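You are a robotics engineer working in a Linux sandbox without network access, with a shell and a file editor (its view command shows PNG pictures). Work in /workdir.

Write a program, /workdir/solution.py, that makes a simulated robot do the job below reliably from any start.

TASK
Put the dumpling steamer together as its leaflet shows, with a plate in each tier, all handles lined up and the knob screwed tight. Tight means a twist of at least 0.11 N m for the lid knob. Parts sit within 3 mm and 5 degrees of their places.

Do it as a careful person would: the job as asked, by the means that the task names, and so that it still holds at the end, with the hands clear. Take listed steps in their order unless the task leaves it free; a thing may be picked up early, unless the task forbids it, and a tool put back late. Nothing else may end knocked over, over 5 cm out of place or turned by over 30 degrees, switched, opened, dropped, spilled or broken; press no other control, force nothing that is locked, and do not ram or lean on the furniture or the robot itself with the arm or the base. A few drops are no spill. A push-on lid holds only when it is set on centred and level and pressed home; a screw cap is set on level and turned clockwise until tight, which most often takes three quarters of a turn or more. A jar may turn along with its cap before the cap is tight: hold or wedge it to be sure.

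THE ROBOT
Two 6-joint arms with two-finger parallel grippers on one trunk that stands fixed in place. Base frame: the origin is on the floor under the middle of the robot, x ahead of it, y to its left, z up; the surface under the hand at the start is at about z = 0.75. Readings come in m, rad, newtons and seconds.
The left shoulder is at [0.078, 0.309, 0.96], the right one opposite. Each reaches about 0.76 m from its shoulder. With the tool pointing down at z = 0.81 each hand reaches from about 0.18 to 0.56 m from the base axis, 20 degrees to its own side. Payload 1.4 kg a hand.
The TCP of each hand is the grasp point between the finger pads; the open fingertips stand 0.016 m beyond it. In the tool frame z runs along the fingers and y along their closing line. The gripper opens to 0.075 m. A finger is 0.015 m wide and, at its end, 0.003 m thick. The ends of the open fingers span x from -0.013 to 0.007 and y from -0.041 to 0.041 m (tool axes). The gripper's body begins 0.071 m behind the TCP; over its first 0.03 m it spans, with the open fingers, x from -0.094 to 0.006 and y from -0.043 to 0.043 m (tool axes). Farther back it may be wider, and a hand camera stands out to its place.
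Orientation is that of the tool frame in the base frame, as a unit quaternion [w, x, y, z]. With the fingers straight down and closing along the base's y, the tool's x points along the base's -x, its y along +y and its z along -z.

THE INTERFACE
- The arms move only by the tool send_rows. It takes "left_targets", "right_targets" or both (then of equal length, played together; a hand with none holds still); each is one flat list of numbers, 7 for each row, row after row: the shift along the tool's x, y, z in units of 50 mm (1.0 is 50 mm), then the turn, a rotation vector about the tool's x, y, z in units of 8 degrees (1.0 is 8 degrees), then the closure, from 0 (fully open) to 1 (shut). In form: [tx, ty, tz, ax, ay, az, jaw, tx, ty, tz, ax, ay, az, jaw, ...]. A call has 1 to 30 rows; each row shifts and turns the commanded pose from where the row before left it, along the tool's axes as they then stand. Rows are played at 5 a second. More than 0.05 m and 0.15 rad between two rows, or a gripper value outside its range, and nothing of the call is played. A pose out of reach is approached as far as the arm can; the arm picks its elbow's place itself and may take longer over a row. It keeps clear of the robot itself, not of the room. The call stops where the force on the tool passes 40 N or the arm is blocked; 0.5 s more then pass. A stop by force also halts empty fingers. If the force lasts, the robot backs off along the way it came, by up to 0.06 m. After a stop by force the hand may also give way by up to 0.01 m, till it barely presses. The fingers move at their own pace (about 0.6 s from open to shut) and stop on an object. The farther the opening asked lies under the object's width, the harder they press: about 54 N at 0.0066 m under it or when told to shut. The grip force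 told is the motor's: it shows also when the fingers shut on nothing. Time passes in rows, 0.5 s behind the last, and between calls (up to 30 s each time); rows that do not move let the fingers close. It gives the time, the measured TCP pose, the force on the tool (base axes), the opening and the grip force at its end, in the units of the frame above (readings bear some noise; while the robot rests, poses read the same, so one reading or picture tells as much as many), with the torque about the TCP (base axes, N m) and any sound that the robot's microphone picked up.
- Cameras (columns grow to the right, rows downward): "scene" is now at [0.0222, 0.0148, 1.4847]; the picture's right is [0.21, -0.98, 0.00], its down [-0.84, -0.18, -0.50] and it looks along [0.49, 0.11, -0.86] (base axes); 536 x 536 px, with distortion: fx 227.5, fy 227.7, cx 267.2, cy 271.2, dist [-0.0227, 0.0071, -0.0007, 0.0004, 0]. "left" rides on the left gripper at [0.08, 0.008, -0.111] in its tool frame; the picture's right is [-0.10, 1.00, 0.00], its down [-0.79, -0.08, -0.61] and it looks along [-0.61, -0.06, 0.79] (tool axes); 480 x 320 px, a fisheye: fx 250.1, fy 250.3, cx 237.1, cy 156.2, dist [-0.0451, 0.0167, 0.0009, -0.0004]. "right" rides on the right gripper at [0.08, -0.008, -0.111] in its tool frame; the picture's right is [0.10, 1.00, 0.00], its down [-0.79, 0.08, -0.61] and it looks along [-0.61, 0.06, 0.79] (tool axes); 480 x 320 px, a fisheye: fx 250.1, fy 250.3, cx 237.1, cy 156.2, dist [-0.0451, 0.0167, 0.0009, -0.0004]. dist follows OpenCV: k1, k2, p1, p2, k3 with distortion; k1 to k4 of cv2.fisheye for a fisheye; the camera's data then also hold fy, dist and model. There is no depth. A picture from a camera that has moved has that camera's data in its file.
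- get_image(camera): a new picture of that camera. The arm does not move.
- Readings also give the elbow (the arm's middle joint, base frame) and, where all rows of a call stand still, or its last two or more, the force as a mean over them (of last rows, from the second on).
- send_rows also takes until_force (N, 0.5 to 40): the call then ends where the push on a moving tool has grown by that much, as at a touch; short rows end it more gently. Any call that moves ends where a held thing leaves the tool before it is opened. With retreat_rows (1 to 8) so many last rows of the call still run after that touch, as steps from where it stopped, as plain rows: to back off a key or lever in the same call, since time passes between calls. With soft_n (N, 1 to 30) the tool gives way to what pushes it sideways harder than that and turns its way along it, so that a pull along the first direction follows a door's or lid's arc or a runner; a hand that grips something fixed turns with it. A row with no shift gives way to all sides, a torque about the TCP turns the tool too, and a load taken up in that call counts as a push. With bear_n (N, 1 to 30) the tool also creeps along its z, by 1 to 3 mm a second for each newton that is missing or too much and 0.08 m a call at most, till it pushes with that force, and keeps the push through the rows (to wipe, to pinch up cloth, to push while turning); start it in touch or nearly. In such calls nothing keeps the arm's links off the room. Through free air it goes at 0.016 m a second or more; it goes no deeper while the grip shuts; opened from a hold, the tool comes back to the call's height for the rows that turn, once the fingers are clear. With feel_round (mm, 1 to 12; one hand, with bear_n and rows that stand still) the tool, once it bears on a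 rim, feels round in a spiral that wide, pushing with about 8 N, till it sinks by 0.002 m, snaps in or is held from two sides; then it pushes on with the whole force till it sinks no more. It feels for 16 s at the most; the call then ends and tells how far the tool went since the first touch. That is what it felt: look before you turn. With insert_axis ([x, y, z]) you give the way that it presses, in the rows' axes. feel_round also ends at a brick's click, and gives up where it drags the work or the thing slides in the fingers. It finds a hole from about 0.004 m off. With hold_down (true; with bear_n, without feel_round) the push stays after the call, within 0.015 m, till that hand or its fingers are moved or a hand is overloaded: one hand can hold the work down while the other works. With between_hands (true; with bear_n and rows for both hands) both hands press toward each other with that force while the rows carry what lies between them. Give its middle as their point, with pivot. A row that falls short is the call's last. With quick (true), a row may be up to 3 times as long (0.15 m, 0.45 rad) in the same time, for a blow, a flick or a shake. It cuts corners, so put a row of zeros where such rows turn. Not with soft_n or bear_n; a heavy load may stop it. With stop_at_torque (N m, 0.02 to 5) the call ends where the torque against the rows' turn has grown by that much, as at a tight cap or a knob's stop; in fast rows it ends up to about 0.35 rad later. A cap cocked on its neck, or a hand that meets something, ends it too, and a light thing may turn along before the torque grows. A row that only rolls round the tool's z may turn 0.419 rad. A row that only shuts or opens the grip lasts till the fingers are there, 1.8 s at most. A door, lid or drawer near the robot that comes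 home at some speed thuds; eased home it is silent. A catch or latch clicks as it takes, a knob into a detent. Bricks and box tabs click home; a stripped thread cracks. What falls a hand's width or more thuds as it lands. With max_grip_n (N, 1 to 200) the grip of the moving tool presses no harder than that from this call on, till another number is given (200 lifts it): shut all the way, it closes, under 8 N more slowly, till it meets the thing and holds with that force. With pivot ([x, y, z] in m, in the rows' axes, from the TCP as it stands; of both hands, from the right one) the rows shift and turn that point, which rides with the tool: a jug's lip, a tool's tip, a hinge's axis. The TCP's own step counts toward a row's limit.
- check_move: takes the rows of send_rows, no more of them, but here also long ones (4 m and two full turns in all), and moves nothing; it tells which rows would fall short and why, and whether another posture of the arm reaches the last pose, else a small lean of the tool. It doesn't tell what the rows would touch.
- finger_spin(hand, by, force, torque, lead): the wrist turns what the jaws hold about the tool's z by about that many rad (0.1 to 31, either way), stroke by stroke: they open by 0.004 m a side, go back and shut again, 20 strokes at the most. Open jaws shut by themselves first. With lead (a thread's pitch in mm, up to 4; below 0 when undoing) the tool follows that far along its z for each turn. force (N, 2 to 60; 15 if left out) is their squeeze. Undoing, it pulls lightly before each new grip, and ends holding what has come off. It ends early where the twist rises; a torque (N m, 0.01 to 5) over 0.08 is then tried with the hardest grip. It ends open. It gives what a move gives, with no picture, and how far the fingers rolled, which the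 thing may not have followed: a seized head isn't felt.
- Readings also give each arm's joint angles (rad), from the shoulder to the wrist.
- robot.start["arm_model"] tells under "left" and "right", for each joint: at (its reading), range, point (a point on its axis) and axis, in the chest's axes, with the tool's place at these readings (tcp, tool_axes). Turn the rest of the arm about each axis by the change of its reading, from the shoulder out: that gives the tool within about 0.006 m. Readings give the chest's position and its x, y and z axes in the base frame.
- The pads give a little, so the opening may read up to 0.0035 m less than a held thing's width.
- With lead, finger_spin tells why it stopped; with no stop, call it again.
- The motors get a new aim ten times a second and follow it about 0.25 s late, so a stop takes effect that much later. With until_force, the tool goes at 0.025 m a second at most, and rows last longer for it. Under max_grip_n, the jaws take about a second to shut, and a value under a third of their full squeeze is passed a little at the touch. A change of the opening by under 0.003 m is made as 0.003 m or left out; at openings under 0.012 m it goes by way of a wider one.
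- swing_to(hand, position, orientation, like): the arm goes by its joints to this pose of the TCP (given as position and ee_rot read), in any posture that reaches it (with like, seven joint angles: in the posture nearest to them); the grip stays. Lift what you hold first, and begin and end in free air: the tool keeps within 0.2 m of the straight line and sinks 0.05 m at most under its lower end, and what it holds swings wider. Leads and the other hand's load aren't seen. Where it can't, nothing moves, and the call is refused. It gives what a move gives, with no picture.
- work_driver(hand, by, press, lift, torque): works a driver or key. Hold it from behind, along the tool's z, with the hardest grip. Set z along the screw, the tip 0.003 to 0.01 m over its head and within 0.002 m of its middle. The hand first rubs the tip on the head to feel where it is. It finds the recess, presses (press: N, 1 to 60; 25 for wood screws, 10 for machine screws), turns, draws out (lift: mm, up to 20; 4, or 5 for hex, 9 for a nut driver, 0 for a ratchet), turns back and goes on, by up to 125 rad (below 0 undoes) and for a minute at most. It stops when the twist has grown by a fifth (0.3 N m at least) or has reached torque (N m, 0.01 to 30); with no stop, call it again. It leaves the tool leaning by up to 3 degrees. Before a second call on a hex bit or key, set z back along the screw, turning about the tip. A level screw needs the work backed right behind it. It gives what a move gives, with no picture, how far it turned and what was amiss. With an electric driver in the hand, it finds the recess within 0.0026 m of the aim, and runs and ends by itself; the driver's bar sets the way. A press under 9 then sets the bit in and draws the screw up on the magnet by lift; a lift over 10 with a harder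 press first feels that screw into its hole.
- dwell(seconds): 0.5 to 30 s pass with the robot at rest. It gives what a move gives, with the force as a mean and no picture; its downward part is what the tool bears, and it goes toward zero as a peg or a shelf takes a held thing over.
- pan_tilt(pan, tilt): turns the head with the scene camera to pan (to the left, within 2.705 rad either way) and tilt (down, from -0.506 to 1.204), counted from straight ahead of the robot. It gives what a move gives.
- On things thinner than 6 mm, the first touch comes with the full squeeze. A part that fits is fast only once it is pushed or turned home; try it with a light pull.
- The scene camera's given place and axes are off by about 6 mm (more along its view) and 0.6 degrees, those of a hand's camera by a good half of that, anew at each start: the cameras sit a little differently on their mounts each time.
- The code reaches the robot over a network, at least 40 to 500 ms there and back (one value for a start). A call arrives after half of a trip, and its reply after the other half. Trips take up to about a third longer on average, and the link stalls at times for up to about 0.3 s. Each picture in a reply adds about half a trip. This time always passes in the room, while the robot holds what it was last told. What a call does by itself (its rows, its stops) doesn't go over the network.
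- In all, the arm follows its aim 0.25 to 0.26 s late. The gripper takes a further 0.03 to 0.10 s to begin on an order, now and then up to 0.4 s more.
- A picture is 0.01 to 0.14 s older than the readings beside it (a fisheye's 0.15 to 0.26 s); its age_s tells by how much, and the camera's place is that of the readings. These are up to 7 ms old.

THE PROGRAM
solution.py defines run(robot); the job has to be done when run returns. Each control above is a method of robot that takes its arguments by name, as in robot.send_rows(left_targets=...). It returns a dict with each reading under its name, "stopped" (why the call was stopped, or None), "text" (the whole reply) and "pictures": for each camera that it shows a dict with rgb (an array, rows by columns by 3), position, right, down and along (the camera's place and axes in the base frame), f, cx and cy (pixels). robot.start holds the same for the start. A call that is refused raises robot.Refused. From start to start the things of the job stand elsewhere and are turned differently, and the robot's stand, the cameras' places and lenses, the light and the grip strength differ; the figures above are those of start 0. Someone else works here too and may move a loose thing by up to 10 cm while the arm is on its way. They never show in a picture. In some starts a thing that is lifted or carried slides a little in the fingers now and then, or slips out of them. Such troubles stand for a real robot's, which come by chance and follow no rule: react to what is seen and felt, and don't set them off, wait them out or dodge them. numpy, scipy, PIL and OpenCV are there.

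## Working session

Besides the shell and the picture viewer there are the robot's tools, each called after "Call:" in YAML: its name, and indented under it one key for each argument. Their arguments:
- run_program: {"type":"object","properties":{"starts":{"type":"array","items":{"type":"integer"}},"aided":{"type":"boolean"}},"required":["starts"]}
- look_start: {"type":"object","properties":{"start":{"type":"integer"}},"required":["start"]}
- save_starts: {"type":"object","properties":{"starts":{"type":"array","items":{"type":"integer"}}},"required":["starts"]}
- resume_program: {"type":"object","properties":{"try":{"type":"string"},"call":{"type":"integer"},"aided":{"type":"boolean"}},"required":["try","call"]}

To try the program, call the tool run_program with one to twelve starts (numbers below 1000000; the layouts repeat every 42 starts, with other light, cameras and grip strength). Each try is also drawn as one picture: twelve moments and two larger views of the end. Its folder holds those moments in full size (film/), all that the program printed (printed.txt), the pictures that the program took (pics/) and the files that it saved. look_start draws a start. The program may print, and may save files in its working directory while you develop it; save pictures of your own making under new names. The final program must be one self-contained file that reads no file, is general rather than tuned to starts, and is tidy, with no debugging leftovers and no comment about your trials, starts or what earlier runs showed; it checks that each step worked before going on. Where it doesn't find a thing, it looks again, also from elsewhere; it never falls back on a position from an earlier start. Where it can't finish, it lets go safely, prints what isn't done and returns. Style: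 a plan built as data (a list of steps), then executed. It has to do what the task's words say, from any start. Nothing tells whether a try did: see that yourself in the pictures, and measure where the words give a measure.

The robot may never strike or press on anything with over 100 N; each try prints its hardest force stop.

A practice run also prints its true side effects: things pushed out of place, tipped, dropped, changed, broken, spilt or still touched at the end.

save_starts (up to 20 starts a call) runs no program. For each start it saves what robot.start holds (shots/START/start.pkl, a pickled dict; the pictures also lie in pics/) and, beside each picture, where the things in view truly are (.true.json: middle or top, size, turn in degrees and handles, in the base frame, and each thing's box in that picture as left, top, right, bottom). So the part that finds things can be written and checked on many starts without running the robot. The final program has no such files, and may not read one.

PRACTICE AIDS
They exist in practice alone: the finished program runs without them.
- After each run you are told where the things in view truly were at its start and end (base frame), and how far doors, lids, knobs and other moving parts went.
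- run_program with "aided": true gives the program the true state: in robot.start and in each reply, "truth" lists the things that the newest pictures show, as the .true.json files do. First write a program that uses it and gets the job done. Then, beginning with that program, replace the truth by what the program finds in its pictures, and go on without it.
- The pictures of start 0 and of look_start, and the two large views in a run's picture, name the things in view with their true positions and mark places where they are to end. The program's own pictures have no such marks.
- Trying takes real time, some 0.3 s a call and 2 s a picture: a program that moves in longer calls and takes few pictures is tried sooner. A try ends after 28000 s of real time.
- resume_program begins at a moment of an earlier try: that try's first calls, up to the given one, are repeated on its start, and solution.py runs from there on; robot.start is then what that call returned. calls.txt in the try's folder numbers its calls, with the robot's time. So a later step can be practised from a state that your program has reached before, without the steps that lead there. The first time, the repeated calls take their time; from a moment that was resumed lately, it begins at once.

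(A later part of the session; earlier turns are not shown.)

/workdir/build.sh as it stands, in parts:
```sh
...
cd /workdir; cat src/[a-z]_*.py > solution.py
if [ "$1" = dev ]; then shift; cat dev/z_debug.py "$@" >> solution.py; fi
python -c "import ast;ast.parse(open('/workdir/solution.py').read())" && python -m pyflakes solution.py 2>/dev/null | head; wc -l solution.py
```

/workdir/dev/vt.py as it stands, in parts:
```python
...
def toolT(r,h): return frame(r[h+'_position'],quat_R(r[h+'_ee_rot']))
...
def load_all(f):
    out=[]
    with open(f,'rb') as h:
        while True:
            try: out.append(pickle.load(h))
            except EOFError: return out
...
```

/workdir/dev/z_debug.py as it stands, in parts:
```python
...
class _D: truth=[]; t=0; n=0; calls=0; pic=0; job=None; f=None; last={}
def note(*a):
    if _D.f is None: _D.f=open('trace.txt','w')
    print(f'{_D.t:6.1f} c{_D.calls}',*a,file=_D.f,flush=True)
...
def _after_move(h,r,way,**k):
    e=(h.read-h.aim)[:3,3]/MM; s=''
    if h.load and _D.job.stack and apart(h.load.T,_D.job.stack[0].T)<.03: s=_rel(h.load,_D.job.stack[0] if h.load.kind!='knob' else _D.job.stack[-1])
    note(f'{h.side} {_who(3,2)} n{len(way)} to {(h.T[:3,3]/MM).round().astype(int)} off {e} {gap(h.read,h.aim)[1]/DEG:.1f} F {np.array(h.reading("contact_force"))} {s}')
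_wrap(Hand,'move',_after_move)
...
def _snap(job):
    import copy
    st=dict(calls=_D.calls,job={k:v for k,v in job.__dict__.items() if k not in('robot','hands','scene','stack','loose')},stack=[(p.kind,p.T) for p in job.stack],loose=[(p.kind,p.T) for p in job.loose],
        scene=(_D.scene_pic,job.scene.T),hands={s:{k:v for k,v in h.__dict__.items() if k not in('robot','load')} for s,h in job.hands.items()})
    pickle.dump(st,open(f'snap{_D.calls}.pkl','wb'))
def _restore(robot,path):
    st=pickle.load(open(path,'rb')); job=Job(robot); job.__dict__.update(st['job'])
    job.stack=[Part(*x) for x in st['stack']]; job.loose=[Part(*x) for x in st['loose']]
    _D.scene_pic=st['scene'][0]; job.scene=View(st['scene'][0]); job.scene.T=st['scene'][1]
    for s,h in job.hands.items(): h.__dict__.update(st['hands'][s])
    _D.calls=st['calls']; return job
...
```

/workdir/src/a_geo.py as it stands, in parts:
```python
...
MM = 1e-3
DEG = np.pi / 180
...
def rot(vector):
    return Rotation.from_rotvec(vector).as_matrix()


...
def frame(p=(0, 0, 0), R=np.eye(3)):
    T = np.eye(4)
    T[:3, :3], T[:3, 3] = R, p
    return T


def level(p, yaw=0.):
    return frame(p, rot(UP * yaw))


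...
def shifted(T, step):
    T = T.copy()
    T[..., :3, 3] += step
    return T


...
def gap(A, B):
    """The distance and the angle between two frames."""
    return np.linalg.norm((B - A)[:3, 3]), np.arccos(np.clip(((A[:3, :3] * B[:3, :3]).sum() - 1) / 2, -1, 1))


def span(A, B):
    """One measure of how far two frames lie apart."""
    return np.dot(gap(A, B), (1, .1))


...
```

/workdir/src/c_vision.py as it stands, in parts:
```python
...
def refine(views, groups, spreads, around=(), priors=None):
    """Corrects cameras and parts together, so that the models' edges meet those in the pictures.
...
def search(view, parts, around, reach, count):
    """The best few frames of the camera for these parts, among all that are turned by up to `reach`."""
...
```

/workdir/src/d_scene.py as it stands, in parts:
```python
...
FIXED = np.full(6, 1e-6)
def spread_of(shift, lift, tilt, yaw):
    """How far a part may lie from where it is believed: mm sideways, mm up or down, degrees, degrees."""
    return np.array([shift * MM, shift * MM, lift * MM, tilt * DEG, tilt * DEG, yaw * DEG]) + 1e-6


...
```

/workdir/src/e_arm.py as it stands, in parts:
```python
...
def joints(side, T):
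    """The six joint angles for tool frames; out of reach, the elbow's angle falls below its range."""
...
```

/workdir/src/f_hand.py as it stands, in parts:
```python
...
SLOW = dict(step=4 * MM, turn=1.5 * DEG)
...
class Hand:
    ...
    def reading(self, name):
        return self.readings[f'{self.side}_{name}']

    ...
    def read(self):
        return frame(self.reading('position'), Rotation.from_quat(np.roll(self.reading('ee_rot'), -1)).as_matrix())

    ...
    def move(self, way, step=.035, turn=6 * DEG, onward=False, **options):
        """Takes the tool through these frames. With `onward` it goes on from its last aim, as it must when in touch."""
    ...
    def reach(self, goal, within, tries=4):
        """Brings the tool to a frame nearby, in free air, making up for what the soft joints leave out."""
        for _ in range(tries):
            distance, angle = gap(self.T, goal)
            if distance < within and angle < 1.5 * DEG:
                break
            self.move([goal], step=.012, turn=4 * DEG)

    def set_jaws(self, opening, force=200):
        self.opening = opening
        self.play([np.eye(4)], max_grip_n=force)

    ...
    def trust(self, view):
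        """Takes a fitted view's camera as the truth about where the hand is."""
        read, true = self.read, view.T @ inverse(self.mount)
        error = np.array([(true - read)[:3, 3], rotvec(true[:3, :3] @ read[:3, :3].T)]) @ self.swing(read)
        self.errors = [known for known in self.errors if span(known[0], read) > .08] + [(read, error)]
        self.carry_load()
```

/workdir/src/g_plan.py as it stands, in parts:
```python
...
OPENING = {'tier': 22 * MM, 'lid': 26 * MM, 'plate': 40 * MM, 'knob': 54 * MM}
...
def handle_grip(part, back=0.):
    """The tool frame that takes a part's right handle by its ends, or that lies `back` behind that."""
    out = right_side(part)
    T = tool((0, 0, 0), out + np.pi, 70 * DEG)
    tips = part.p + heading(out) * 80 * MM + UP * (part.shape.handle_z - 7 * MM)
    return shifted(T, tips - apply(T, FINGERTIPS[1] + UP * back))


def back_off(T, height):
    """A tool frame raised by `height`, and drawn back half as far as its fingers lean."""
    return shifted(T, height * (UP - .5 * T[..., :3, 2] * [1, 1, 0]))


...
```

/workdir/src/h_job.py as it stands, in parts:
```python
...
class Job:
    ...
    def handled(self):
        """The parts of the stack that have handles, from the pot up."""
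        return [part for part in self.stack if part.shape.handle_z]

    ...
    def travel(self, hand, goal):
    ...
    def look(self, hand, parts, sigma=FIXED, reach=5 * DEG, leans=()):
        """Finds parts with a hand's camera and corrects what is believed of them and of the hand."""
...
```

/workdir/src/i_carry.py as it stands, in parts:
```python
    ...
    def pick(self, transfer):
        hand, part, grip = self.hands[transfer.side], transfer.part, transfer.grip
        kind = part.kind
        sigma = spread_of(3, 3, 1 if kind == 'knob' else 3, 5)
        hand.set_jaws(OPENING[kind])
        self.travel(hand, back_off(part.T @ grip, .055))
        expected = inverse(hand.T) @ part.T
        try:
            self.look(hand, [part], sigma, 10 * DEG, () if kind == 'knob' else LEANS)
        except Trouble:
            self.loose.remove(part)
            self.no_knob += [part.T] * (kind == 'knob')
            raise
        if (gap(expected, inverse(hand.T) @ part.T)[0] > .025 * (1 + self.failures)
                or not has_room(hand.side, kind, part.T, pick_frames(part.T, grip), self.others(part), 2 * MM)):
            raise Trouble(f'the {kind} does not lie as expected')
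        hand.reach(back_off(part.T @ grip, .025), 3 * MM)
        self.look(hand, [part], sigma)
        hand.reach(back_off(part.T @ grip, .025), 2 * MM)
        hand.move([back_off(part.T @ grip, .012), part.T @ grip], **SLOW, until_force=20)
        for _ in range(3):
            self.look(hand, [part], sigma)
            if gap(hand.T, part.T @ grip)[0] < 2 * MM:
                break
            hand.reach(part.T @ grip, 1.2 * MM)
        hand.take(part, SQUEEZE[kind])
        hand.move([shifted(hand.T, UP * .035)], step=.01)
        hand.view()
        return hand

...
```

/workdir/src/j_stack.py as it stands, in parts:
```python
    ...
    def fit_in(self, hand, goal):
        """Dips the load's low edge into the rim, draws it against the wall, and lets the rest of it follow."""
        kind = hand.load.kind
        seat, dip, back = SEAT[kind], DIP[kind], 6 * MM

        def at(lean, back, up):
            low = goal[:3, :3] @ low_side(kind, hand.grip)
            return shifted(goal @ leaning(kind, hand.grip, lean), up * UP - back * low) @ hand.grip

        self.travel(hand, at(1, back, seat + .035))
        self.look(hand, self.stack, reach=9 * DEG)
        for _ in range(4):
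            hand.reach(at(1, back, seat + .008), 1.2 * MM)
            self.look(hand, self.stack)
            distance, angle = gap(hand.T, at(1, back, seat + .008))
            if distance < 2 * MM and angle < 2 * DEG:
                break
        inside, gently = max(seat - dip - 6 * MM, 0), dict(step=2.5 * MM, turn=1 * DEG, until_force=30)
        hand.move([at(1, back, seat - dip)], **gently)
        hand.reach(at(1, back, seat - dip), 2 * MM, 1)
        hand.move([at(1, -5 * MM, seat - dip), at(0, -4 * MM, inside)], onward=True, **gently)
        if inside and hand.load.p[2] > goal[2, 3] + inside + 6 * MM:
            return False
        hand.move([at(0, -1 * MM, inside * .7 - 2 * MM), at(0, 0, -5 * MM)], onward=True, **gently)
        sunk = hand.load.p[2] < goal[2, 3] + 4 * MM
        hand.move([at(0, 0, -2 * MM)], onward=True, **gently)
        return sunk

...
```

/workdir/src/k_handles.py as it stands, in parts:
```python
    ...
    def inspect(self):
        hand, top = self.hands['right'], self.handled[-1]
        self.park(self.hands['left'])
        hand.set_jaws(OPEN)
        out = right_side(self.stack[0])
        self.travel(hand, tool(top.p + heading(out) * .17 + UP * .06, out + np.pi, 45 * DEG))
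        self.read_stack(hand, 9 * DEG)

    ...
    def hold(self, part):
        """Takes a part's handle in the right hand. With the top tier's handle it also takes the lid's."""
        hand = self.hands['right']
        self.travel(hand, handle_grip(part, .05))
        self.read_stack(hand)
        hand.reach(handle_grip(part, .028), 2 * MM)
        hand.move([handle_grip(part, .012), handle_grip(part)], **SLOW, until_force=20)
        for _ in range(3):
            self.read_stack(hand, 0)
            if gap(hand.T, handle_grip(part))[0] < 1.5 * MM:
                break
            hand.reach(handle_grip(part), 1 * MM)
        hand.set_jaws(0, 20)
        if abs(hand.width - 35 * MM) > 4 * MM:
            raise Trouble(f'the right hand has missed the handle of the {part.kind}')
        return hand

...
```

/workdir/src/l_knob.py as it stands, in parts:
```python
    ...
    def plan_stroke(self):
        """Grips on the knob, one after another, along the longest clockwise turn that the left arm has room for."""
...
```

```bash
cd /workdir && cut -c1-200 runs/020_start0/trace.txt | tail -42
```

```text
 527.6 c320 right reach<mount_knob n1 to [ 408  153 1011] off [ 0.6 -0.2  0.6] 0.3 F [ 0.2 -0.3 -0.5] TRUE knob-lid [ 0.0 -1.0 50.0] yaw 77 tilt 4 EST [ 0.6 -0.1 48.6] yaw -75.2 tilt 0.3
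 528.6 c321 right reach<mount_knob n1 to [ 407  154 1013] off [-0.4  0.6  2.4] 0.2 F [-0.5 -1.2 -2.8] TRUE knob-lid [ 1.0 -2.0 52.0] yaw 77 tilt 4 EST [-0.3  0.7 50.4] yaw -75.3 tilt 0.2
 528.6 c322   pic9 find_load<view<look q 0.73 (0+45) moved 0.0 0.2 knob [0.0s]
 528.6 c322     in hand [13.5 -0.0 24.1] z [-40.8  -0.1 -40.2] w 30.7
 528.6 c322   pic9 look<mount_knob<attempt q 0.48 (38+30) moved 2.1 0.5 lid err [2.7 1.0 0.0] yaw -0.1 tilt 0.0/0 [0.5s]
 528.6 c322     bias [ 0.3 -3.8 -7.5] [ 0.8  3.5 -2.4] TRUE knob-lid [ 1.0 -2.0 52.0] yaw 77 tilt 4 EST [ 1.5 -0.4 50.7] yaw -75.5 tilt 0.2
 530.6 c323 right reach<mount_knob n1 to [ 406  153 1008] off [-1.3 -0.1 -2.3] 0.2 F [1.9 3.4 1.0] TRUE knob-lid [-2.0 -2.0 47.0] yaw 77 tilt 4 EST [-1.3 -0.1 45.7] yaw -75.5 tilt 0.2
 531.7 c324 right reach<mount_knob n1 to [ 407  152 1010] off [-0.0 -0.7 -1.0] 0.2 F [-0.8 -1.1 -1.2] TRUE knob-lid [-2.0 -1.0 48.0] yaw 77 tilt 4 EST [-0.1 -0.7 47.0] yaw -75.2 tilt 0.2
 532.8 c325 right reach<mount_knob n1 to [ 407  154 1015] off [-0.0  1.3  4.8] 0.5 F [-2.2 -2.3 -1.6] TRUE knob-lid [-1.0  0.0 54.0] yaw 77 tilt 3 EST [ 0.1  1.4 52.8] yaw -75.4 tilt 0.5
 533.9 c326 right reach<mount_knob n1 to [ 407  153 1007] off [ 0.1  0.3 -4.0] 0.3 F [-4.8 -7.6 -3.7] TRUE knob-lid [-1.0 -1.0 45.0] yaw 77 tilt 4 EST [ 0.0  0.3 43.9] yaw -75.2 tilt 0.3
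 533.9 c327   pic10 find_load<view<look q 0.70 (0+45) moved 0.0 0.2 knob [0.0s]
 533.9 c327     in hand [13.5 -0.0 24.0] z [-40.7  -0.0 -40.4] w 30.7
 533.9 c327   pic10 look<mount_knob<attempt q 0.42 (37+34) moved 1.0 0.9 lid err [2.7 1.0 0.0] yaw -0.1 tilt 0.0/0 [0.4s]
 533.9 c327     bias [-0.3 -3.3 -7.4] [ 0.3  3.8 -3.1] TRUE knob-lid [-1.0 -1.0 45.0] yaw 77 tilt 4 EST [-0.6  0.5 43.9] yaw -75.8 tilt 0.7
 535.7 c328 right reach<mount_knob n1 to [ 407  152 1010] off [-0.1 -1.4 -0.7] 0.3 F [1.8 4.0 1.8] TRUE knob-lid [-2.0 -2.0 48.0] yaw 77 tilt 3 EST [-0.1 -1.4 47.3] yaw -75.6 tilt 0.2
 536.9 c329 right reach<mount_knob n1 to [ 408  153 1012] off [ 0.7 -0.1  1.9] 0.2 F [ -8.4 -11.4  -6.0] TRUE knob-lid [-1.0  0.0 52.0] yaw 78 tilt 3 EST [ 0.7 -0.1 49.9] yaw -75.2 tilt 0.1
 538.0 c330 right reach<mount_knob n1 to [ 406  153 1008] off [-0.9 -0.4 -3.0] 0.2 F [3.5 3.8 1.5] TRUE knob-lid [-2.0 -1.0 46.0] yaw 78 tilt 3 EST [-0.9 -0.4 45.0] yaw -75.5 tilt 0.1
 539.1 c331 right reach<mount_knob n1 to [ 407  153 1014] off [0.4 0.3 3.8] 0.3 F [-2.1 -1.3 -1.4] TRUE knob-lid [-1.0  0.0 53.0] yaw 78 tilt 3 EST [ 0.4  0.4 51.8] yaw -75.4 tilt 0.3
 539.1 c332   pic11 find_load<view<look q 0.74 (0+45) moved 0.1 0.2 knob [0.0s]
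 539.1 c332     in hand [13.5 -0.0 24.1] z [-40.8  -0.1 -40.2] w 30.7
 539.1 c332   pic11 look<mount_knob<attempt q 0.44 (38+28) moved 1.0 0.8 lid err [2.7 1.0 0.0] yaw -0.1 tilt 0.0/0 [0.5s]
 539.1 c332     bias [-0.8 -2.8 -7.5] [ 0.5  3.7 -2.3] TRUE knob-lid [-1.0  0.0 53.0] yaw 78 tilt 3 EST [-0.0  1.1 51.8] yaw -74.6 tilt 0.3
 541.0 c333 right reach<mount_knob n1 to [ 406  153 1006] off [-0.4 -0.0 -4.5] 0.3 F [0.9 1.7 1.4] TRUE knob-lid [ 0.0 -2.0 44.0] yaw 77 tilt 3 EST [-0.3 -0.1 43.5] yaw -75.3 tilt 0.2
 542.1 c334 right reach<mount_knob n1 to [ 407  153 1013] off [ 0.4 -0.1  2.7] 0.5 F [-0.4 -1.1  0.0] TRUE knob-lid [ 0.0 -2.0 52.0] yaw 76 tilt 3 EST [ 0.4 -0.1 50.7] yaw -75.7 tilt 0.4
 543.2 c335 right reach<mount_knob n1 to [ 406  153 1009] off [-0.7 -0.1 -1.7] 0.4 F [-0.5 -0.5 -1.6] TRUE knob-lid [ 0.0 -3.0 47.0] yaw 77 tilt 3 EST [-0.6 -0.2 46.3] yaw -75.4 tilt 0.4
 544.3 c336 right reach<mount_knob n1 to [ 407  153 1012] off [ 0.0 -0.2  1.2] 0.3 F [-1.1 -1.2 -1.3] TRUE knob-lid [-1.0 -1.0 50.0] yaw 77 tilt 3 EST [-0.0 -0.2 49.2] yaw -75.3 tilt 0.3
 544.3 c337   pic12 find_load<view<look q 0.74 (0+45) moved 0.0 0.1 knob [0.0s]
 544.3 c337     in hand [13.5 -0.0 24.1] z [-40.8  -0.1 -40.2] w 30.7
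 544.3 c337   pic12 look<mount_knob<attempt q 0.40 (37+33) moved 0.6 1.9 lid err [2.7 1.0 0.0] yaw -0.1 tilt 0.0/0 [0.4s]
 544.3 c337     bias [-1.0 -1.3 -7.7] [-0.7  4.0 -3.8] TRUE knob-lid [-1.0 -1.0 50.0] yaw 77 tilt 3 EST [-0.1  0.9 48.8] yaw -76.6 tilt 1.1
 548.1 c338 right mount_knob<attempt n1 to [ 408  155 1000] off [0.9 1.5 4.2] 0.4 F [2.0 3.4 0.9] TRUE knob-lid [ 0.0  0.0 38.0] yaw 78 tilt 2 EST [ 0.9  1.6 37.2] yaw -75.3 tilt 0.4
 548.1 c339   pic13 find_load<view<look q 0.71 (0+45) moved 0.0 0.2 knob [0.0s]
 548.1 c339     in hand [13.5 -0.0 24.1] z [-40.6  -0.0 -40.4] w 30.7
 548.1 c339   pic13 look<mount_knob<attempt q 0.49 (36+38) moved 0.7 0.4 lid err [2.7 2.0 0.0] yaw -0.1 tilt 0.0/0 [0.5s]
 548.1 c339     bias [-1.4 -1.5 -8.2] [-0.7  4.0 -3.4] TRUE knob-lid [ 0.0  0.0 38.0] yaw 78 tilt 2 EST [ 0.4  1.4 36.7] yaw -74.8 tilt 0.6
 550.1 c340 right mount_knob<attempt n1 to [ 406  155 1000] off [-0.8  1.5  1.7] 0.4 F [-2.0 -2.0 -1.4] TRUE knob-lid [ 0.0  0.0 40.0] yaw 78 tilt 2 EST [-0.8  1.6 37.8] yaw -75.1 tilt 0.3
 551.2 c341 right jaws 54 -> 53.8 0.0
 553.4 c342 right release<mount_knob n2 to [ 398  143 1042] off [ 0.1 -1.0 -0.3] 0.2 F [-1.7 -1.3 -1.4] 
 553.4 c342 DONE knob on the stud
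 553.4 c342 STEP clear
 557.4 c343 right travel<park n1 to [ 241 -330  998] off [ 0.8 -0.3 -2.3] 0.1 F [3.1 1.0 2.5] 
 557.4 c344 DONE clear
```

```bash
cd /workdir && cat > /tmp/t.py <<'E'
exec(open('/workdir/dev/vt.py').read())
def jl(runs,side):
    C=sum([load_all(f'/workdir/runs/{r}/calls.pkl')[:n] for r,n in runs],[]); st=pickle.load(open('/workdir/shots/%s/start.pkl'%(int(runs[0][0].split('start')[1])%42),'rb'))
    cmd=toolT(st,side); out=[]
    for name,k,rep,who in C:
        if side+'_targets' in k:
            rows=np.reshape(k[side+'_targets'],(-1,7))
            for r in rows: cmd=cmd@frame(r[:3]*.05,rot(r[3:6]*8*DEG))
            T=toolT(rep,side)
            if rep['stopped']: cmd=T
            out.append((joints(side,cmd),joints(side,T),who,len(rows)))
    return out
np.set_printoptions(precision=1,floatmode='fixed')
L=jl([('017_start0',293),('020_start0',999)],'right')
for (c0,r0,_,_),(c,r,w,n) in list(zip(L,L[1:]))[-28:-5]:
    print(w[10:22],n,'dcmd',(c-c0)*1e3,'dread',(r-r0)*1e3,'e',(c-r)*1e3)
E
python /tmp/t.py
```

```text
aws<take<pic 1 dcmd [0.0 0.0 0.0 0.0 0.0 0.0] dread [ 0.4 -1.6  4.0  3.2  0.3 -5.7] e [-3.0 -5.0  7.8  0.7  5.0 -1.2]
pick<fetch 5 dcmd [   0.7 -117.7  -33.1  138.4    0.6    0.4] dread [   3.1 -105.5  -34.1  139.5   -0.3    1.2] e [ -5.4 -17.3   8.8  -0.4   5.8  -2.0]
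travel<mount 24 dcmd [ 1026.3   280.4 -1347.0   932.4   593.7   603.4] dread [ 1018.0   255.8 -1342.5   939.7   593.1   603.9] e [ 2.9  7.4  4.3 -7.7  6.4 -2.5]
reach<mount_ 3 dcmd [  9.1 -15.5  85.4 -68.3  40.1  28.5] dread [  8.1 -10.8  99.7 -81.0  32.3  18.8] e [  3.9   2.7 -10.0   5.0  14.2   7.1]
reach<mount_ 2 dcmd [  1.1  19.0 -23.0  20.6   0.8   3.9] dread [  1.1  10.9 -26.6  21.4   4.7   5.2] e [ 3.9 10.8 -6.4  4.1 10.3  5.9]
reach<mount_ 2 dcmd [  0.1 -16.1  22.2 -17.2 -10.7  -7.0] dread [  1.2 -10.2  30.6 -23.8  -8.6  -3.0] e [  2.8   5.0 -14.7  10.7   8.2   1.9]
reach<mount_ 2 dcmd [ -5.7  18.3 -26.9  23.0  11.8   7.3] dread [ -2.7   7.8 -23.4  20.8   8.5   6.5] e [ -0.3  15.5 -18.2  13.0  11.5   2.7]
reach<mount_ 2 dcmd [-11.4 -32.8  54.0 -42.2 -28.2   2.3] dread [ -8.4  -7.4  23.0 -15.4 -14.5   1.8] e [ -3.3  -9.9  12.8 -13.9  -2.2   3.2]
reach<mount_ 2 dcmd [ -2.7 -12.7  20.8 -18.3  -6.8   0.6] dread [ -1.4 -11.3  23.2 -21.7  -5.3   0.6] e [ -4.6 -11.2  10.4 -10.5  -3.6   3.2]
reach<mount_ 2 dcmd [ -1.3  -1.6 -10.9  11.3  -1.5   0.0] dread [-4.3 -3.0 -0.7  0.5 -8.5 -1.7] e [-1.7 -9.8  0.2  0.3  3.4  4.9]
reach<mount_ 2 dcmd [ 7.9  7.9 -1.9  3.0 14.0  1.7] dread [  4.2   2.1 -10.6   8.4   7.2   1.1] e [ 2.0 -4.0  8.9 -5.2 10.2  5.6]
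reach<mount_ 2 dcmd [  1.9 -14.6  34.9 -27.7  -8.9   0.9] dread [  4.1 -11.7  38.8 -26.1   0.6   3.9] e [-0.2 -6.9  5.0 -6.8  0.8  2.6]
reach<mount_ 2 dcmd [ -7.3  14.6 -21.3  14.2  -2.5  -8.9] dread [-4.3  0.3 -4.7  2.4 -7.5 -4.0] e [ -3.2   7.4 -11.6   5.0   5.8  -2.3]
reach<mount_ 2 dcmd [ 7.1  3.0 -7.8  3.9 12.1  5.5] dread [  4.0   3.3 -23.1  10.6   7.2   1.6] e [-0.1  7.1  3.7 -1.7 10.8  1.6]
reach<mount_ 2 dcmd [ -7.0  -3.2  24.3 -14.7  -9.1  -2.6] dread [ -2.0   3.9  21.0 -11.3  -3.5  -2.1] e [-5.0  0.0  7.0 -5.1  5.2  1.0]
reach<mount_ 2 dcmd [ -3.4 -21.0   9.8 -10.1  -8.8  -9.2] dread [ -3.6 -16.1  19.0 -12.9  -4.7  -6.7] e [-4.9 -4.9 -2.1 -2.3  1.1 -1.5]
reach<mount_ 2 dcmd [  0.2  16.6 -18.4  10.9  -4.3  -0.1] dread [ -1.5  10.7 -28.1  17.5  -7.0  -3.3] e [-3.1  1.0  7.5 -8.9  3.9  1.8]
reach<mount_ 2 dcmd [  6.4 -17.9  27.4 -22.5   9.9   9.2] dread [  2.5 -10.8  37.3 -26.5   3.7   5.8] e [ 0.8 -6.1 -2.4 -4.9 10.1  5.2]
reach<mount_ 2 dcmd [ -4.8  16.6 -27.6  19.9  -4.4  -8.5] dread [ -1.1   5.6 -32.7  20.6  -0.5  -2.0] e [-2.9  4.9  2.6 -5.5  6.3 -1.3]
reach<mount_ 2 dcmd [  5.8  -8.1  23.7 -16.3  16.6  16.1] dread [  3.5  -4.3  36.4 -25.0  15.7   7.5] e [ -0.5   1.1 -10.1   3.3   7.1   7.2]
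reach<mount_ 2 dcmd [ -6.5   9.5 -30.6  24.7  -9.7   2.6] dread [ -3.4   4.4 -34.2  26.4  -4.8  10.3] e [-3.6  6.2 -6.4  1.6  2.3 -0.5]
reach<mount_ 2 dcmd [  7.0  -8.8  22.1 -17.9   9.2 -13.8] dread [  4.7  -4.4  23.7 -16.6   8.2 -10.5] e [-1.3  1.8 -8.1  0.3  3.3 -3.8]
reach<mount_ 2 dcmd [ -7.7   9.9 -20.0  15.0 -13.0   8.8] dread [ -4.6   0.7 -11.3   7.6 -11.0   4.0] e [ -4.5  11.0 -16.8   7.7   1.3   1.0]
```

```bash
cd /workdir && cat > /tmp/t.py <<'E'
import re,glob,numpy as np
np.set_printoptions(precision=2,suppress=True)
rows=[]
for f in glob.glob('/workdir/runs/01[5-9]*/trace.txt')+glob.glob('/workdir/runs/02*/trace.txt'):
    prev=None
    for l in open(f):
        m=re.search(r'(left|right) (\w+)<\S+ n\d+ to \[.*?\] off \[(.*?)\]',l)
        if not m: prev=None; continue
        off=np.array(m[3].split(),float)
        if prev is not None and m[2]=='reach' and prev[0]=='reach': rows.append(np.r_[prev[1],off])
        prev=(m[2],off)
R=np.array(rows); print(len(R))
for i in range(3):
    for lo,hi in ((0,.7),(.7,1.5),(1.5,2.5),(2.5,4),(4,9)):
        s=(abs(R[:,i])>=lo)&(abs(R[:,i])<hi)
        if s.sum()>3:
            a=R[s,3+i]*np.sign(R[s,i]); print('xyz'[i],lo,hi,s.sum(),'after mean %.2f sd %.2f'%(a.mean(),a.std()))
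E
python /tmp/t.py
```

```text
228
x 0 0.7 79 after mean -0.29 sd 0.75
x 0.7 1.5 100 after mean -0.53 sd 0.89
x 1.5 2.5 41 after mean -0.90 sd 0.87
x 2.5 4 8 after mean -1.39 sd 1.14
y 0 0.7 91 after mean -0.02 sd 0.68
y 0.7 1.5 97 after mean -0.57 sd 0.65
y 1.5 2.5 31 after mean -0.74 sd 0.93
y 2.5 4 9 after mean -1.32 sd 1.66
z 0 0.7 57 after mean -0.06 sd 1.02
z 0.7 1.5 75 after mean -0.74 sd 1.36
z 1.5 2.5 65 after mean -0.31 sd 1.40
z 2.5 4 23 after mean -1.17 sd 1.57
z 4 9 8 after mean -1.82 sd 1.49
```

```bash
cd /workdir && python - <<'E'
p='src/a_geo.py'; s=open(p).read()
s=s.replace('''def span(A, B):''','''def miss(A, B):
    """The distance between two frames, with their difference in height counting half."""
    return np.linalg.norm((B - A)[:3, 3] * [1, 1, .5])


def span(A, B):''')
open(p,'w').write(s)
p='src/f_hand.py'; s=open(p).read()
s=s.replace('''            distance, angle = gap(self.T, goal)
            if distance < within and angle < 1.5 * DEG:
                break
            self.move([goal], step=.012, turn=4 * DEG)
''','''            distance, angle = gap(self.T, goal)
            if miss(self.T, goal) < within and angle < 1.5 * DEG:
                break
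            short = .3 * (self.T - goal)[:3, 3] * (distance < 5 * MM)
            self.move([shifted(goal, short)], step=.012, turn=4 * DEG)
''')
open(p,'w').write(s)
p='src/i_carry.py'; s=open(p).read()
s=s.replace("if gap(hand.T, part.T @ grip)[0] < 2 * MM:","if miss(hand.T, part.T @ grip) < 1.7 * MM:")
open(p,'w').write(s)
p='src/j_stack.py'; s=open(p).read()
s=s.replace('''            distance, angle = gap(hand.T, at(1, back, seat + .008))
            if distance < 2 * MM and angle < 2 * DEG:
''','''            if miss(hand.T, at(1, back, seat + .008)) < 1.8 * MM and gap(hand.T, at(1, back, 0))[1] < 2 * DEG:
''')
open(p,'w').write(s)
p='src/k_handles.py'; s=open(p).read()
s=s.replace("if gap(hand.T, handle_grip(part))[0] < 1.5 * MM:","if miss(hand.T, handle_grip(part)) < 1.3 * MM:")
open(p,'w').write(s)
p='dev/z_debug.py'; s=open(p).read()
s=s.replace('''F {np.array(h.reading("contact_force"))} {s}''','''F {np.array(h.reading("contact_force"))} Tz {h.reading("ft_torque")[2]:.2f} {s}''')
open(p,'w').write(s)
E
cat > dev/x3.py <<'E'
def _knob_truth():
    k=[t for t in _D.truth if t['name']=='lid knob']; l=[t for t in _D.truth if t['name']=='steamer lid']
    return f"TRUE knob z {(k[0]['centre'][2]-l[0]['centre'][2])*1e3+10:.0f} yaw {k[0]['yaw']} lid {l[0]['centre']} yaw {l[0]['yaw']} tilt {l[0]['tilt']}" if k and l else ''
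def _see(job,hand):
    lid,knob=job.stack[-2:]
    view=job.look(hand,[lid,knob])
    refine([view],[([lid],FIXED),([knob],spread_of(.2,3,0,0))],(2,1.5,1,1)); hand.trust(view)
    note(f'KNOB {(knob.p-lid.p)/MM}',_knob_truth())
    knob.T=level([*lid.p[:2],knob.p[2]])
def _run(robot):
    job=_restore(robot,'/workdir/runs/020_start0/snap344.pkl')
    job.inspect(); job.hold(job.handled[-2])
    hand,knob=job.hands['left'],job.stack[-1]
    grips=job.plan_stroke(); note('stroke',len(grips),np.arccos(-grips[0,2,2])/DEG,np.arctan2(-grips[[0,-1],0,1],grips[[0,-1],1,1])/DEG)
    hand.set_jaws(OPENING['knob'])
    job.travel(hand,back_off(shifted(grips[-1],knob.p),.04)); job.look(hand,job.stack[-2:],reach=9*DEG)
    hand.reach(back_off(shifted(grips[-1],knob.p),.025),2*MM); _see(job,hand)
    hand.move([shifted(grips[-1],knob.p)],**SLOW); _see(job,hand)
    for k in (len(grips)//2,0):
        hand.move(shifted(grips[k:k+len(grips)//2+1][::-1],knob.p)); _see(job,hand)
    for n,force in enumerate([8]*15):
        if n: hand.move(shifted(grips[::-1],knob.p)); _see(job,hand)
        hand.reach(shifted(grips[0],knob.p),1*MM)
        hand.set_jaws(0,force)
        for k in range(1,len(grips),4): hand.move(shifted(grips[k:k+4],knob.p),onward=True)
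        hand.set_jaws(OPENING['knob'])
        if n%4==0: _see(job,hand)
        if n>=9: _snap(job)
E
./build.sh dev dev/x3.py; ls runs/020_start0
```

```text
1756 solution.py
calls.pkl
calls.txt
cases.pkl
film
film.png
fits
pics
pics.pkl
printed.txt
snap342.pkl
snap344.pkl
solution.py
surveys.pkl
trace.txt
```

Call:
resume_program:
  try: "020_start0"
  call: 344
  aided: true

```text
start 0: the program ran to its end; ended at 901 s after 150 calls; force stops 0; side effects: st tier is still touched; st lid is still touched; picture: runs/021_start0/film.png
truly, at the start (base frame, m): steamer pot middle [0.407, 0.154, 0.785], turned -91.0 degrees; steamer tier middle [0.346, 0.393, 0.784], turned -59.0 degrees; perforated plate middle [0.316, -0.077, 0.77], turned 172.0 degrees; steamer tier middle [0.516, 0.403, 0.784], turned -59.0 degrees; perforated plate middle [0.575, -0.093, 0.768], turned 76.0 degrees; steamer tier middle [0.334, 0.582, 0.784], turned -59.0 degrees; perforated plate middle [0.296, -0.248, 0.77], turned -2.0 degrees; steamer lid middle [0.504, 0.593, 0.78], turned -59.0 degrees; lid knob middle [0.486, -0.266, 0.77], turned 155.0 degrees; plate board middle [0.389, -0.143, 0.754], turned -94.0 degrees; tier board middle [0.425, 0.493, 0.754], turned -87.0 degrees
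truly, at the end (base frame, m): steamer pot middle [0.407, 0.154, 0.785], turned -91.0 degrees; steamer tier middle [0.409, 0.155, 0.878], turned -92.0 degrees; steamer tier middle [0.408, 0.154, 0.92], turned -92.0 degrees; steamer tier middle [0.408, 0.155, 0.836], turned -91.0 degrees; steamer lid middle [0.41, 0.154, 0.958], turned -93.0 degrees; lid knob middle [0.41, 0.154, 0.98], turned 169.0 degrees; plate board middle [0.389, -0.143, 0.754], turned -94.0 degrees; tier board middle [0.425, 0.493, 0.754], turned -87.0 degrees; steamer leaflet middle [0.81, 0.182, 0.883], turned -84.0 degrees
time 901.0 calls 494 pics 27 cpu 28
```

```bash
cd /workdir; grep -v 'bias\|  pic' runs/021_start0/trace.txt | cut -c1-170 | sed 's/ n[0-9]* to / /; s/left _run//' | head -150
```

```text
 558.7 c345 right jaws 75 -> 74.9 0.0
 563.2 c346 right travel<inspect [409 -10 999] off [1.9 0.7 3.3] 0.7 F [-1.9 -1.0 -0.6] Tz -0.02 
 563.2 c347     STACK est t(1.3,-0.1;-0.1) t(2.0,1.5;-0.7) t(1.6,2.9;0.3) l(2.7,4.6;-0.5) TRUE t(1,1;-1) t(1,1;-1) t(1,3;0) l(1,1;0) k(1,1;78) pot [0.407, 0.154] -91.0
 570.1 c348 right travel<hold [404  17 955] off [-2.7  1.1  0.2] 0.3 F [-0.5  0.1  1.3] Tz 0.00 
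 570.1 c349     STACK est t(1.6,0.0;-1.7) t(1.9,2.0;-0.7) t(1.6,3.8;0.1) l(2.6,3.0;-0.6) TRUE t(1,1;-1) t(1,1;-1) t(1,3;0) l(1,1;0) k(1,1;78) pot [0.407, 0.154] -91.0
 575.8 c350 right reach<hold [407  37 946] off [-0.2 -0.1 -1.0] 0.4 F [0.1 0.3 0.8] Tz 0.04 
 578.3 c351 right hold<run [408  63 939] off [-0.0 -0.3  1.5] 0.2 F [-2.6 -1.3  0.1] Tz 0.03 
 578.3 c352     STACK est t(1.7,0.3;-0.6) t(1.8,3.0;-0.5) t(1.7,3.4;-0.0) l(2.1,2.2;-0.3) TRUE t(1,1;-1) t(1,1;-1) t(1,3;0) l(1,1;0) k(1,1;78) pot [0.407, 0.154] -91.0
 582.4 c353 right reach<hold [408  63 938] off [0.2 0.4 0.5] 0.4 F [ 2.1  1.9 -1.6] Tz 0.05 
 582.4 c354     STACK est t(1.8,0.3;-1.1) t(1.9,3.1;-0.5) t(1.6,3.7;0.1) l(1.8,1.8;-0.1) TRUE t(1,1;-1) t(1,1;-1) t(1,3;0) l(1,1;0) k(1,1;78) pot [0.407, 0.154] -91.0
 589.4 c355 right jaws 0 -> 35.9 16.1
 589.4 c355 stroke 13 24.99999999999999 [ 40.0 -80.0]
 590.8 c356 left jaws 54 -> 54.6 0.0
 596.6 c357 left travel<run [ 411  169 1041] off [ 1.4 -3.4 -0.4] 0.6 F [-3.6  1.7 -3.3] Tz -0.01 
 598.8 c359 left reach<run [ 410  170 1026] off [0.2 0.4 0.3] 0.4 F [ 3.2 -0.9  1.4] Tz -0.02 
 598.8 c360 KNOB [ 1.4  3.8 37.0] TRUE knob z 36 yaw 167.0 lid [0.408, 0.155, 0.958] yaw -91.0 tilt 0
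 602.5 c361 left run [ 409  162 1003] off [-0.2  1.4  0.8] 0.3 F [1.5 0.0 1.2] Tz -0.04 
 602.5 c362 KNOB [ 0.0 -0.0 35.2] TRUE knob z 36 yaw 167.0 lid [0.408, 0.155, 0.958] yaw -91.0 tilt 0
 607.5 c363 left run [ 406  156 1000] off [ 0.3 -0.6 -1.0] 0.4 F [-1.1  0.6 -0.9] Tz -0.04 
 607.5 c364 KNOB [ 0.0 -0.0 35.1] TRUE knob z 36 yaw 167.0 lid [0.408, 0.155, 0.958] yaw -91.0 tilt 0
 611.8 c365 left run [ 406  152 1001] off [-0.1 -0.3 -0.1] 0.4 F [ 6.5 -3.5  3.6] Tz 0.01 
 611.8 c366 KNOB [ 0.0 -0.0 35.0] TRUE knob z 36 yaw 167.0 lid [0.408, 0.155, 0.958] yaw -91.0 tilt 0
 613.8 c367 left reach<run [ 407  152 1000] off [0.4 0.1 0.2] 0.4 F [ 2.4 -1.0  1.5] Tz -0.01 
 616.2 c368 left jaws 0 -> 30.9 7.8
 619.3 c369 left run [ 406  157 1001] off [0.5 1.7 0.8] 0.5 F [ 0.2 -2.0  0.8] Tz 0.07 
 622.3 c370 left run [ 406  159 1002] off [-0.2  0.2  0.9] 0.9 F [-1.4  0.6  0.2] Tz 0.06 
 625.3 c371 left run [ 409  161 1002] off [0.1 0.9 1.4] 0.6 F [-2.3  0.2  0.4] Tz 0.03 
 627.0 c372 left jaws 54 -> 53.8 0.0
 627.0 c373 KNOB [ 0.0 -0.0 34.4] TRUE knob z 36 yaw 48.0 lid [0.408, 0.155, 0.958] yaw -92.0 tilt 0
 633.8 c374 left run [406 152 998] off [-0.3  0.3 -2.3] 0.4 F [-1.4  2.1 -0.3] Tz -0.03 
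 633.8 c375 KNOB [ 0.0 -0.0 34.6] TRUE knob z 36 yaw 48.0 lid [0.408, 0.155, 0.958] yaw -92.0 tilt 0
 636.2 c376 left reach<run [ 406  152 1000] off [-0.0 -0.2  0.8] 0.3 F [-1.2  0.5 -1.1] Tz -0.04 
 639.3 c377 left jaws 0 -> 30.9 5.9
 642.4 c378 left run [ 405  156 1002] off [0.1 1.1 1.3] 0.9 F [ 0.6 -1.7  1.4] Tz 0.06 
 644.9 c379 left run [ 407  160 1001] off [0.4 1.3 0.3] 0.8 F [-2.4  1.4 -0.5] Tz 0.04 
 647.4 c380 left run [ 410  161 1001] off [0.2 0.7 0.9] 1.0 F [ 4.2 -0.5  2.0] Tz -0.01 
 648.5 c381 left jaws 54 -> 53.8 0.1
 654.4 c382 left run [ 406  152 1001] off [ 0.0 -0.3  0.5] 0.3 F [ 3.4 -0.4  0.8] Tz -0.03 
 654.4 c383 KNOB [ 0.0 -0.0 34.5] TRUE knob z 36 yaw -69.0 lid [0.408, 0.156, 0.958] yaw -92.0 tilt 0
 656.1 c384 left reach<run [ 406  150 1000] off [-0.3 -0.9 -0.3] 0.4 F [ 1.6 -2.2  0.7] Tz 0.05 
 657.2 c385 left reach<run [ 406  151 1001] off [-0.4 -0.5  0.5] 0.2 F [-1.4  1.1 -1.6] Tz -0.02 
 658.3 c386 left reach<run [ 407  152 1001] off [1.1 0.8 0.4] 0.1 F [ 1.1 -0.8  0.3] Tz -0.01 
 659.5 c387 left reach<run [404 152 999] off [-2.4  0.3 -1.3] 0.3 F [-1.4  0.7 -2.1] Tz -0.03 
 661.9 c388 left jaws 0 -> 30.9 10.9
 664.4 c389 left run [ 404  157 1000] off [-1.1  1.6 -0.1] 0.8 F [-0.8  1.2 -0.3] Tz 0.06 
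 666.9 c390 left run [ 405  160 1000] off [-1.0  1.4 -0.2] 0.9 F [-2.8 -0.4  1.1] Tz 0.06 
 669.4 c391 left run [ 409  162 1000] off [-0.3  2.1 -0.5] 0.6 F [-2.4  0.2 -0.5] Tz 0.02 
 670.5 c392 left jaws 54 -> 54.1 0.0
 676.4 c393 left run [ 407  150 1001] off [ 0.5 -2.0  0.7] 0.4 F [-1.3  1.5 -0.7] Tz -0.02 
 676.4 c394 KNOB [ 0.0 -0.0 34.1] TRUE knob z 35 yaw 172.0 lid [0.408, 0.156, 0.958] yaw -92.0 tilt 0
 678.1 c395 left reach<run [ 406  151 1000] off [-0.3 -0.3 -0.5] 0.2 F [-0.6  0.9 -0.7] Tz 0.02 
 680.6 c396 left jaws 0 -> 30.7 9.4
 683.1 c397 left run [405 157 998] off [ 0.1  1.9 -1.6] 0.6 F [ 2.9 -1.1  0.7] Tz 0.09 
 685.6 c398 left run [406 159 998] off [-0.1  1.0 -1.8] 0.4 F [-6.2  1.4 -0.4] Tz 0.05 
 688.1 c399 left run [409 161 998] off [-0.4  0.4 -1.5] 0.4 F [ 2.8 -0.7  1.9] Tz 0.06 
 689.1 c400 left jaws 54 -> 53.8 0.0
 695.0 c401 left run [ 406  151 1000] off [-0.1 -0.8  0.4] 0.4 F [-2.5  1.3 -0.8] Tz -0.02 
 695.0 c402 KNOB [ 0.0 -0.0 33.7] TRUE knob z 35 yaw 54.0 lid [0.407, 0.155, 0.958] yaw -92.0 tilt 0
 698.2 c403 left jaws 0 -> 30.9 11.4
 700.8 c404 left run [ 405  155 1000] off [0.4 0.3 0.3] 0.6 F [-5.2  3.2  0.3] Tz 0.01 
 703.2 c405 left run [ 407  158 1000] off [ 0.7 -0.4  0.4] 0.6 F [-1.7 -0.9 -0.4] Tz 0.07 
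 705.7 c406 left run [409 159 999] off [ 0.0 -1.1  0.1] 0.5 F [-9.0  1.3 -0.3] Tz 0.09 
 706.8 c407 left jaws 54 -> 53.8 0.0
 706.8 c408 KNOB [ 0.0 -0.0 33.3] TRUE knob z 35 yaw -64.0 lid [0.408, 0.155, 0.958] yaw -92.0 tilt 0
 713.5 c409 left run [ 407  153 1001] off [0.4 0.8 1.7] 0.5 F [-7.3  6.2 -4.8] Tz -0.12 
 713.5 c410 KNOB [ 0.0 -0.0 33.3] TRUE knob z 35 yaw -64.0 lid [0.407, 0.155, 0.958] yaw -92.0 tilt 0
 715.3 c411 left reach<run [407 152 999] off [ 0.2  0.3 -0.3] 0.1 F [-1.0  1.6  0.0] Tz -0.04 
 717.6 c412 left jaws 0 -> 30.9 5.8
 720.1 c413 left run [405 156 998] off [ 0.4  1.2 -0.7] 0.4 F [ 1.5 -1.8  1.9] Tz 0.04 
 722.6 c414 left run [407 158 998] off [ 0.4 -0.0 -1.1] 0.1 F [-2.7  0.0 -0.4] Tz 0.05 
 725.1 c415 left run [409 159 998] off [ 0.1 -0.8 -1.3] 0.3 F [-1.8 -0.1  0.0] Tz 0.03 
 726.4 c416 left jaws 54 -> 53.8 0.1
 732.3 c417 left run [ 407  153 1000] off [0.6 1.4 0.8] 0.3 F [ 4.7 -3.4  2.3] Tz 0.03 
 732.3 c418 KNOB [ 0.0 -0.0 33.1] TRUE knob z 34 yaw 177.0 lid [0.407, 0.155, 0.958] yaw -92.0 tilt 0
 735.4 c419 left jaws 0 -> 30.7 9.5
 737.9 c420 left run [405 156 999] off [0.1 0.9 0.7] 0.8 F [ 1.6 -2.1  0.8] Tz 0.04 
 740.4 c421 left run [406 158 999] off [-0.1 -0.4  0.7] 0.4 F [-8.1  1.2  0.0] Tz 0.02 
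 742.9 c422 left run [409 160 999] off [-0.0 -0.5  0.7] 0.4 F [-2.4 -0.3  0.8] Tz 0.01 
 744.0 c423 left jaws 54 -> 53.8 0.1
 749.9 c424 left run [406 152 998] off [-0.0  0.5 -0.9] 0.3 F [-1.8  1.2 -1.5] Tz -0.03 
 749.9 c425 KNOB [ 0.0 -0.0 32.9] TRUE knob z 34 yaw 58.0 lid [0.407, 0.155, 0.958] yaw -92.0 tilt 0
 751.7 c426 left reach<run [408 152 998] off [ 1.3 -0.1 -0.1] 0.3 F [ 0.1 -0.5  0.2] Tz 0.00 
 752.8 c427 left reach<run [406 153 998] off [-0.7  1.4 -0.0] 0.3 F [ 0.3  0.0 -0.2] Tz 0.02 
 753.8 c428 left reach<run [406 152 998] off [-0.4 -0.8 -0.6] 0.2 F [ 2.0 -0.5  1.5] Tz -0.01 
 756.1 c429 left jaws 0 -> 30.9 6.3
 758.6 c430 left run [404 156 998] off [-1.4  0.8 -0.4] 0.6 F [ 2.4 -1.3  1.1] Tz 0.06 
 761.1 c431 left run [405 159 998] off [-1.3  0.7 -0.6] 0.5 F [-2.2  0.6 -0.4] Tz 0.09 
 763.5 c432 left run [409 161 997] off [-0.3  0.7 -1.2] 0.6 F [-9.3  2.0  0.2] Tz 0.12 
 764.6 c433 left jaws 54 -> 54.1 0.0
 770.5 c434 left run [ 405  152 1001] off [-0.8 -0.1  2.3] 0.3 F [ 0.4  0.0 -0.1] Tz -0.05 
 770.5 c435 KNOB [ 0.0 -0.0 32.4] TRUE knob z 33 yaw -61.0 lid [0.407, 0.155, 0.958] yaw -92.0 tilt 0
 772.4 c436 left reach<run [405 151 998] off [-1.1 -0.5 -0.8] 0.1 F [ 0.6 -0.2  1.0] Tz -0.02 
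 773.5 c437 left reach<run [407 152 998] off [0.9 0.1 0.0] 0.2 F [ 0.3 -0.3 -0.1] Tz 0.03 
 776.0 c438 left jaws 0 -> 30.7 9.2
 778.5 c439 left run [405 156 999] off [0.1 1.0 0.6] 0.3 F [ 1.5 -1.4  1.7] Tz 0.05 
 781.0 c440 left run [406 159 998] off [-0.0  0.6  0.1] 0.6 F [-2.3  0.2 -1.0] Tz 0.07 
 783.4 c441 left run [409 161 998] off [-0.4  0.5 -0.5] 0.5 F [-1.7 -0.9  0.0] Tz 0.13 
 784.5 c442 left jaws 54 -> 53.8 0.1
 784.5 c443 KNOB [-0.0 -0.0 31.7] TRUE knob z 33 yaw -179.0 lid [0.407, 0.155, 0.958] yaw -92.0 tilt 0
 791.1 c444 left run [407 152 998] off [1.0 0.5 0.5] 0.5 F [-1.1  0.8 -1.3] Tz -0.02 
 791.1 c445 KNOB [ 0.0 -0.1 32.2] TRUE knob z 33 yaw -179.0 lid [0.407, 0.155, 0.958] yaw -92.0 tilt 0
 792.9 c446 left reach<run [407 152 997] off [ 0.1  0.0 -0.7] 0.2 F [-5.7  3.0 -4.1] Tz -0.03 
 795.4 c447 left jaws 0 -> 30.9 11.7
 797.9 c448 left run [405 156 997] off [ 0.1  1.3 -0.7] 0.8 F [ 3.9 -3.0  1.3] Tz 0.08 
 800.4 c449 left run [406 158 997] off [-0.4 -0.7 -1.1] 0.8 F [-2.0  0.6 -0.3] Tz 0.09 
 802.9 c450 left run [409 159 997] off [ 0.0 -0.9 -1.0] 1.0 F [-1.8 -0.5 -0.5] Tz 0.04 
 804.0 c451 left jaws 54 -> 54.1 0.2
 810.0 c452 left run [406 152 999] off [-0.2  0.4  0.9] 0.5 F [ 3.4 -1.3  1.5] Tz -0.05 
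 810.0 c453 KNOB [ 0.0 -0.0 31.7] TRUE knob z 33 yaw 62.0 lid [0.407, 0.155, 0.958] yaw -92.0 tilt 0
 811.7 c454 left reach<run [406 152 996] off [ 0.2  0.0 -1.8] 0.1 F [ 0.9 -0.3  0.8] Tz -0.03 
 814.2 c455 left jaws 0 -> 30.9 10.0
 816.7 c456 left run [404 157 996] off [-0.7  1.5 -1.2] 0.5 F [ 2.2 -1.6  1.3] Tz 0.00 
 819.1 c457 left run [405 159 996] off [-1.2  0.6 -1.2] 0.5 F [-0.1 -1.2 -0.2] Tz 0.06 
 821.6 c458 left run [409 161 996] off [-0.3  0.5 -1.6] 0.7 F [-1.6 -0.2  0.2] Tz 0.04 
 822.7 c459 left jaws 54 -> 53.8 0.1
 828.6 c460 left run [406 151 998] off [-0.2 -1.2  0.8] 0.6 F [-2.3  3.1 -2.9] Tz -0.05 
 828.6 c461 KNOB [ 0.0 -0.0 31.5] TRUE knob z 32 yaw -56.0 lid [0.407, 0.155, 0.958] yaw -92.0 tilt 0
 830.3 c462 left reach<run [407 151 997] off [ 0.8 -0.2 -0.5] 0.4 F [ 1.3 -1.5  0.8] Tz 0.02 
 832.8 c463 left jaws 0 -> 30.9 5.5
 835.3 c464 left run [403 157 996] off [-1.7  1.7 -1.0] 0.7 F [ 0.6 -1.7  1.4] Tz 0.03 
 837.8 c465 left run [405 160 996] off [-1.5  1.2 -1.5] 0.6 F [-1.6 -0.7  0.7] Tz 0.06 
 840.3 c466 left run [409 162 995] off [-0.2  1.2 -1.6] 0.6 F [-2.5 -0.2 -0.5] Tz 0.06 
 841.4 c467 left jaws 54 -> 53.8 0.1
 847.3 c468 left run [405 153 998] off [-0.9  0.9  1.0] 0.8 F [-1.5  1.5 -2.0] Tz -0.05 
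 847.3 c469 KNOB [ 0.0 -0.0 31.0] TRUE knob z 32 yaw -174.0 lid [0.407, 0.155, 0.958] yaw -92.0 tilt 0
 849.0 c470 left reach<run [407 152 998] off [ 0.8 -0.2  0.6] 0.2 F [-2.9  1.0 -0.7] Tz -0.03 
 851.4 c471 left jaws 0 -> 30.9 10.1
 853.9 c472 left run [402 156 998] off [-2.8  0.7  1.0] 1.2 F [ 1.2 -1.2  2.2] Tz 0.17 
 856.4 c473 left run [403 161 998] off [-3.0  2.7  1.0] 1.6 F [-3.9  1.9 -0.1] Tz 0.13 
 858.9 c474 left run [409 166 998] off [0.0 5.5 1.4] 2.0 F [-2.4  1.6  0.0] Tz 0.09 
 860.0 c475 left jaws 54 -> 53.8 0.0
 860.0 c476 KNOB [ 0.0 -0.0 30.5] TRUE knob z 32 yaw 170.0 lid [0.41, 0.154, 0.958] yaw -93.0 tilt 0
 866.5 c477 left run [406 148 996] off [-0.1 -3.5 -0.2] 1.3 F [-2.2  1.7 -1.1] Tz -0.03 
 866.5 c478 KNOB [ 0.0 -0.0 31.1] TRUE knob z 32 yaw 170.0 lid [0.41, 0.154, 0.958] yaw -93.0 tilt 0
 868.3 c479 left reach<run [405 151 997] off [-0.7  0.2  0.2] 0.3 F [-1.7  1.4 -0.9] Tz 0.03 
 869.4 c480 left reach<run [408 151 997] off [ 2.3 -0.9  0.3] 0.4 F [ 2.6 -1.6  1.6] Tz 0.02 
 870.5 c481 left reach<run [406 151 996] off [-1.0 -0.2 -0.7] 0.3 F [1.0 0.7 1.1] Tz 0.00 
 873.0 c482 left jaws 0 -> 30.9 5.3
 875.5 c483 left run [401 155 996] off [-3.6  0.0 -0.4] 0.4 F [-3.8  1.9  0.7] Tz 0.03 
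 878.0 c484 left run [401 163 996] off [-4.9  4.3 -0.2] 1.7 F [-7.4  2.4 -0.5] Tz 0.16 
 880.5 c485 left run [406 173 997] off [-3.2 13.0  0.1] 3.1 F [-10.2   3.4  -0.6] Tz 0.13 
 881.6 c486 left jaws 54 -> 54.6 0.1
 887.5 c487 left run [406 148 995] off [-0.1 -3.6 -1.9] 0.9 F [-1.8  2.6 -1.2] Tz -0.02 
 887.5 c488 KNOB [ 0.0 -0.1 31.2] TRUE knob z 32 yaw 170.0 lid [0.41, 0.154, 0.958] yaw -93.0 tilt 0
 889.3 c489 left reach<run [407 152 997] off [0.2 0.6 0.3] 0.4 F [-2.8  1.1 -2.0] Tz -0.04 
 892.3 c490 left jaws 0 -> 30.9 5.6
 894.7 c491 left run [402 156 998] off [-3.3  1.2  0.8] 0.9 F [ 7.1 -5.6  3.0] Tz 0.14 
 897.2 c492 left run [403 162 998] off [-2.8  3.0  1.2] 1.3 F [-1.7 -0.5  0.0] Tz 0.10 
 899.9 c493 left run [408 164 999] off [-0.9  3.7  1.8] 1.4 F [5.1 0.4 2.8] Tz -0.06 
 901.0 c494 left jaws 54 -> 54.3 0.1
```

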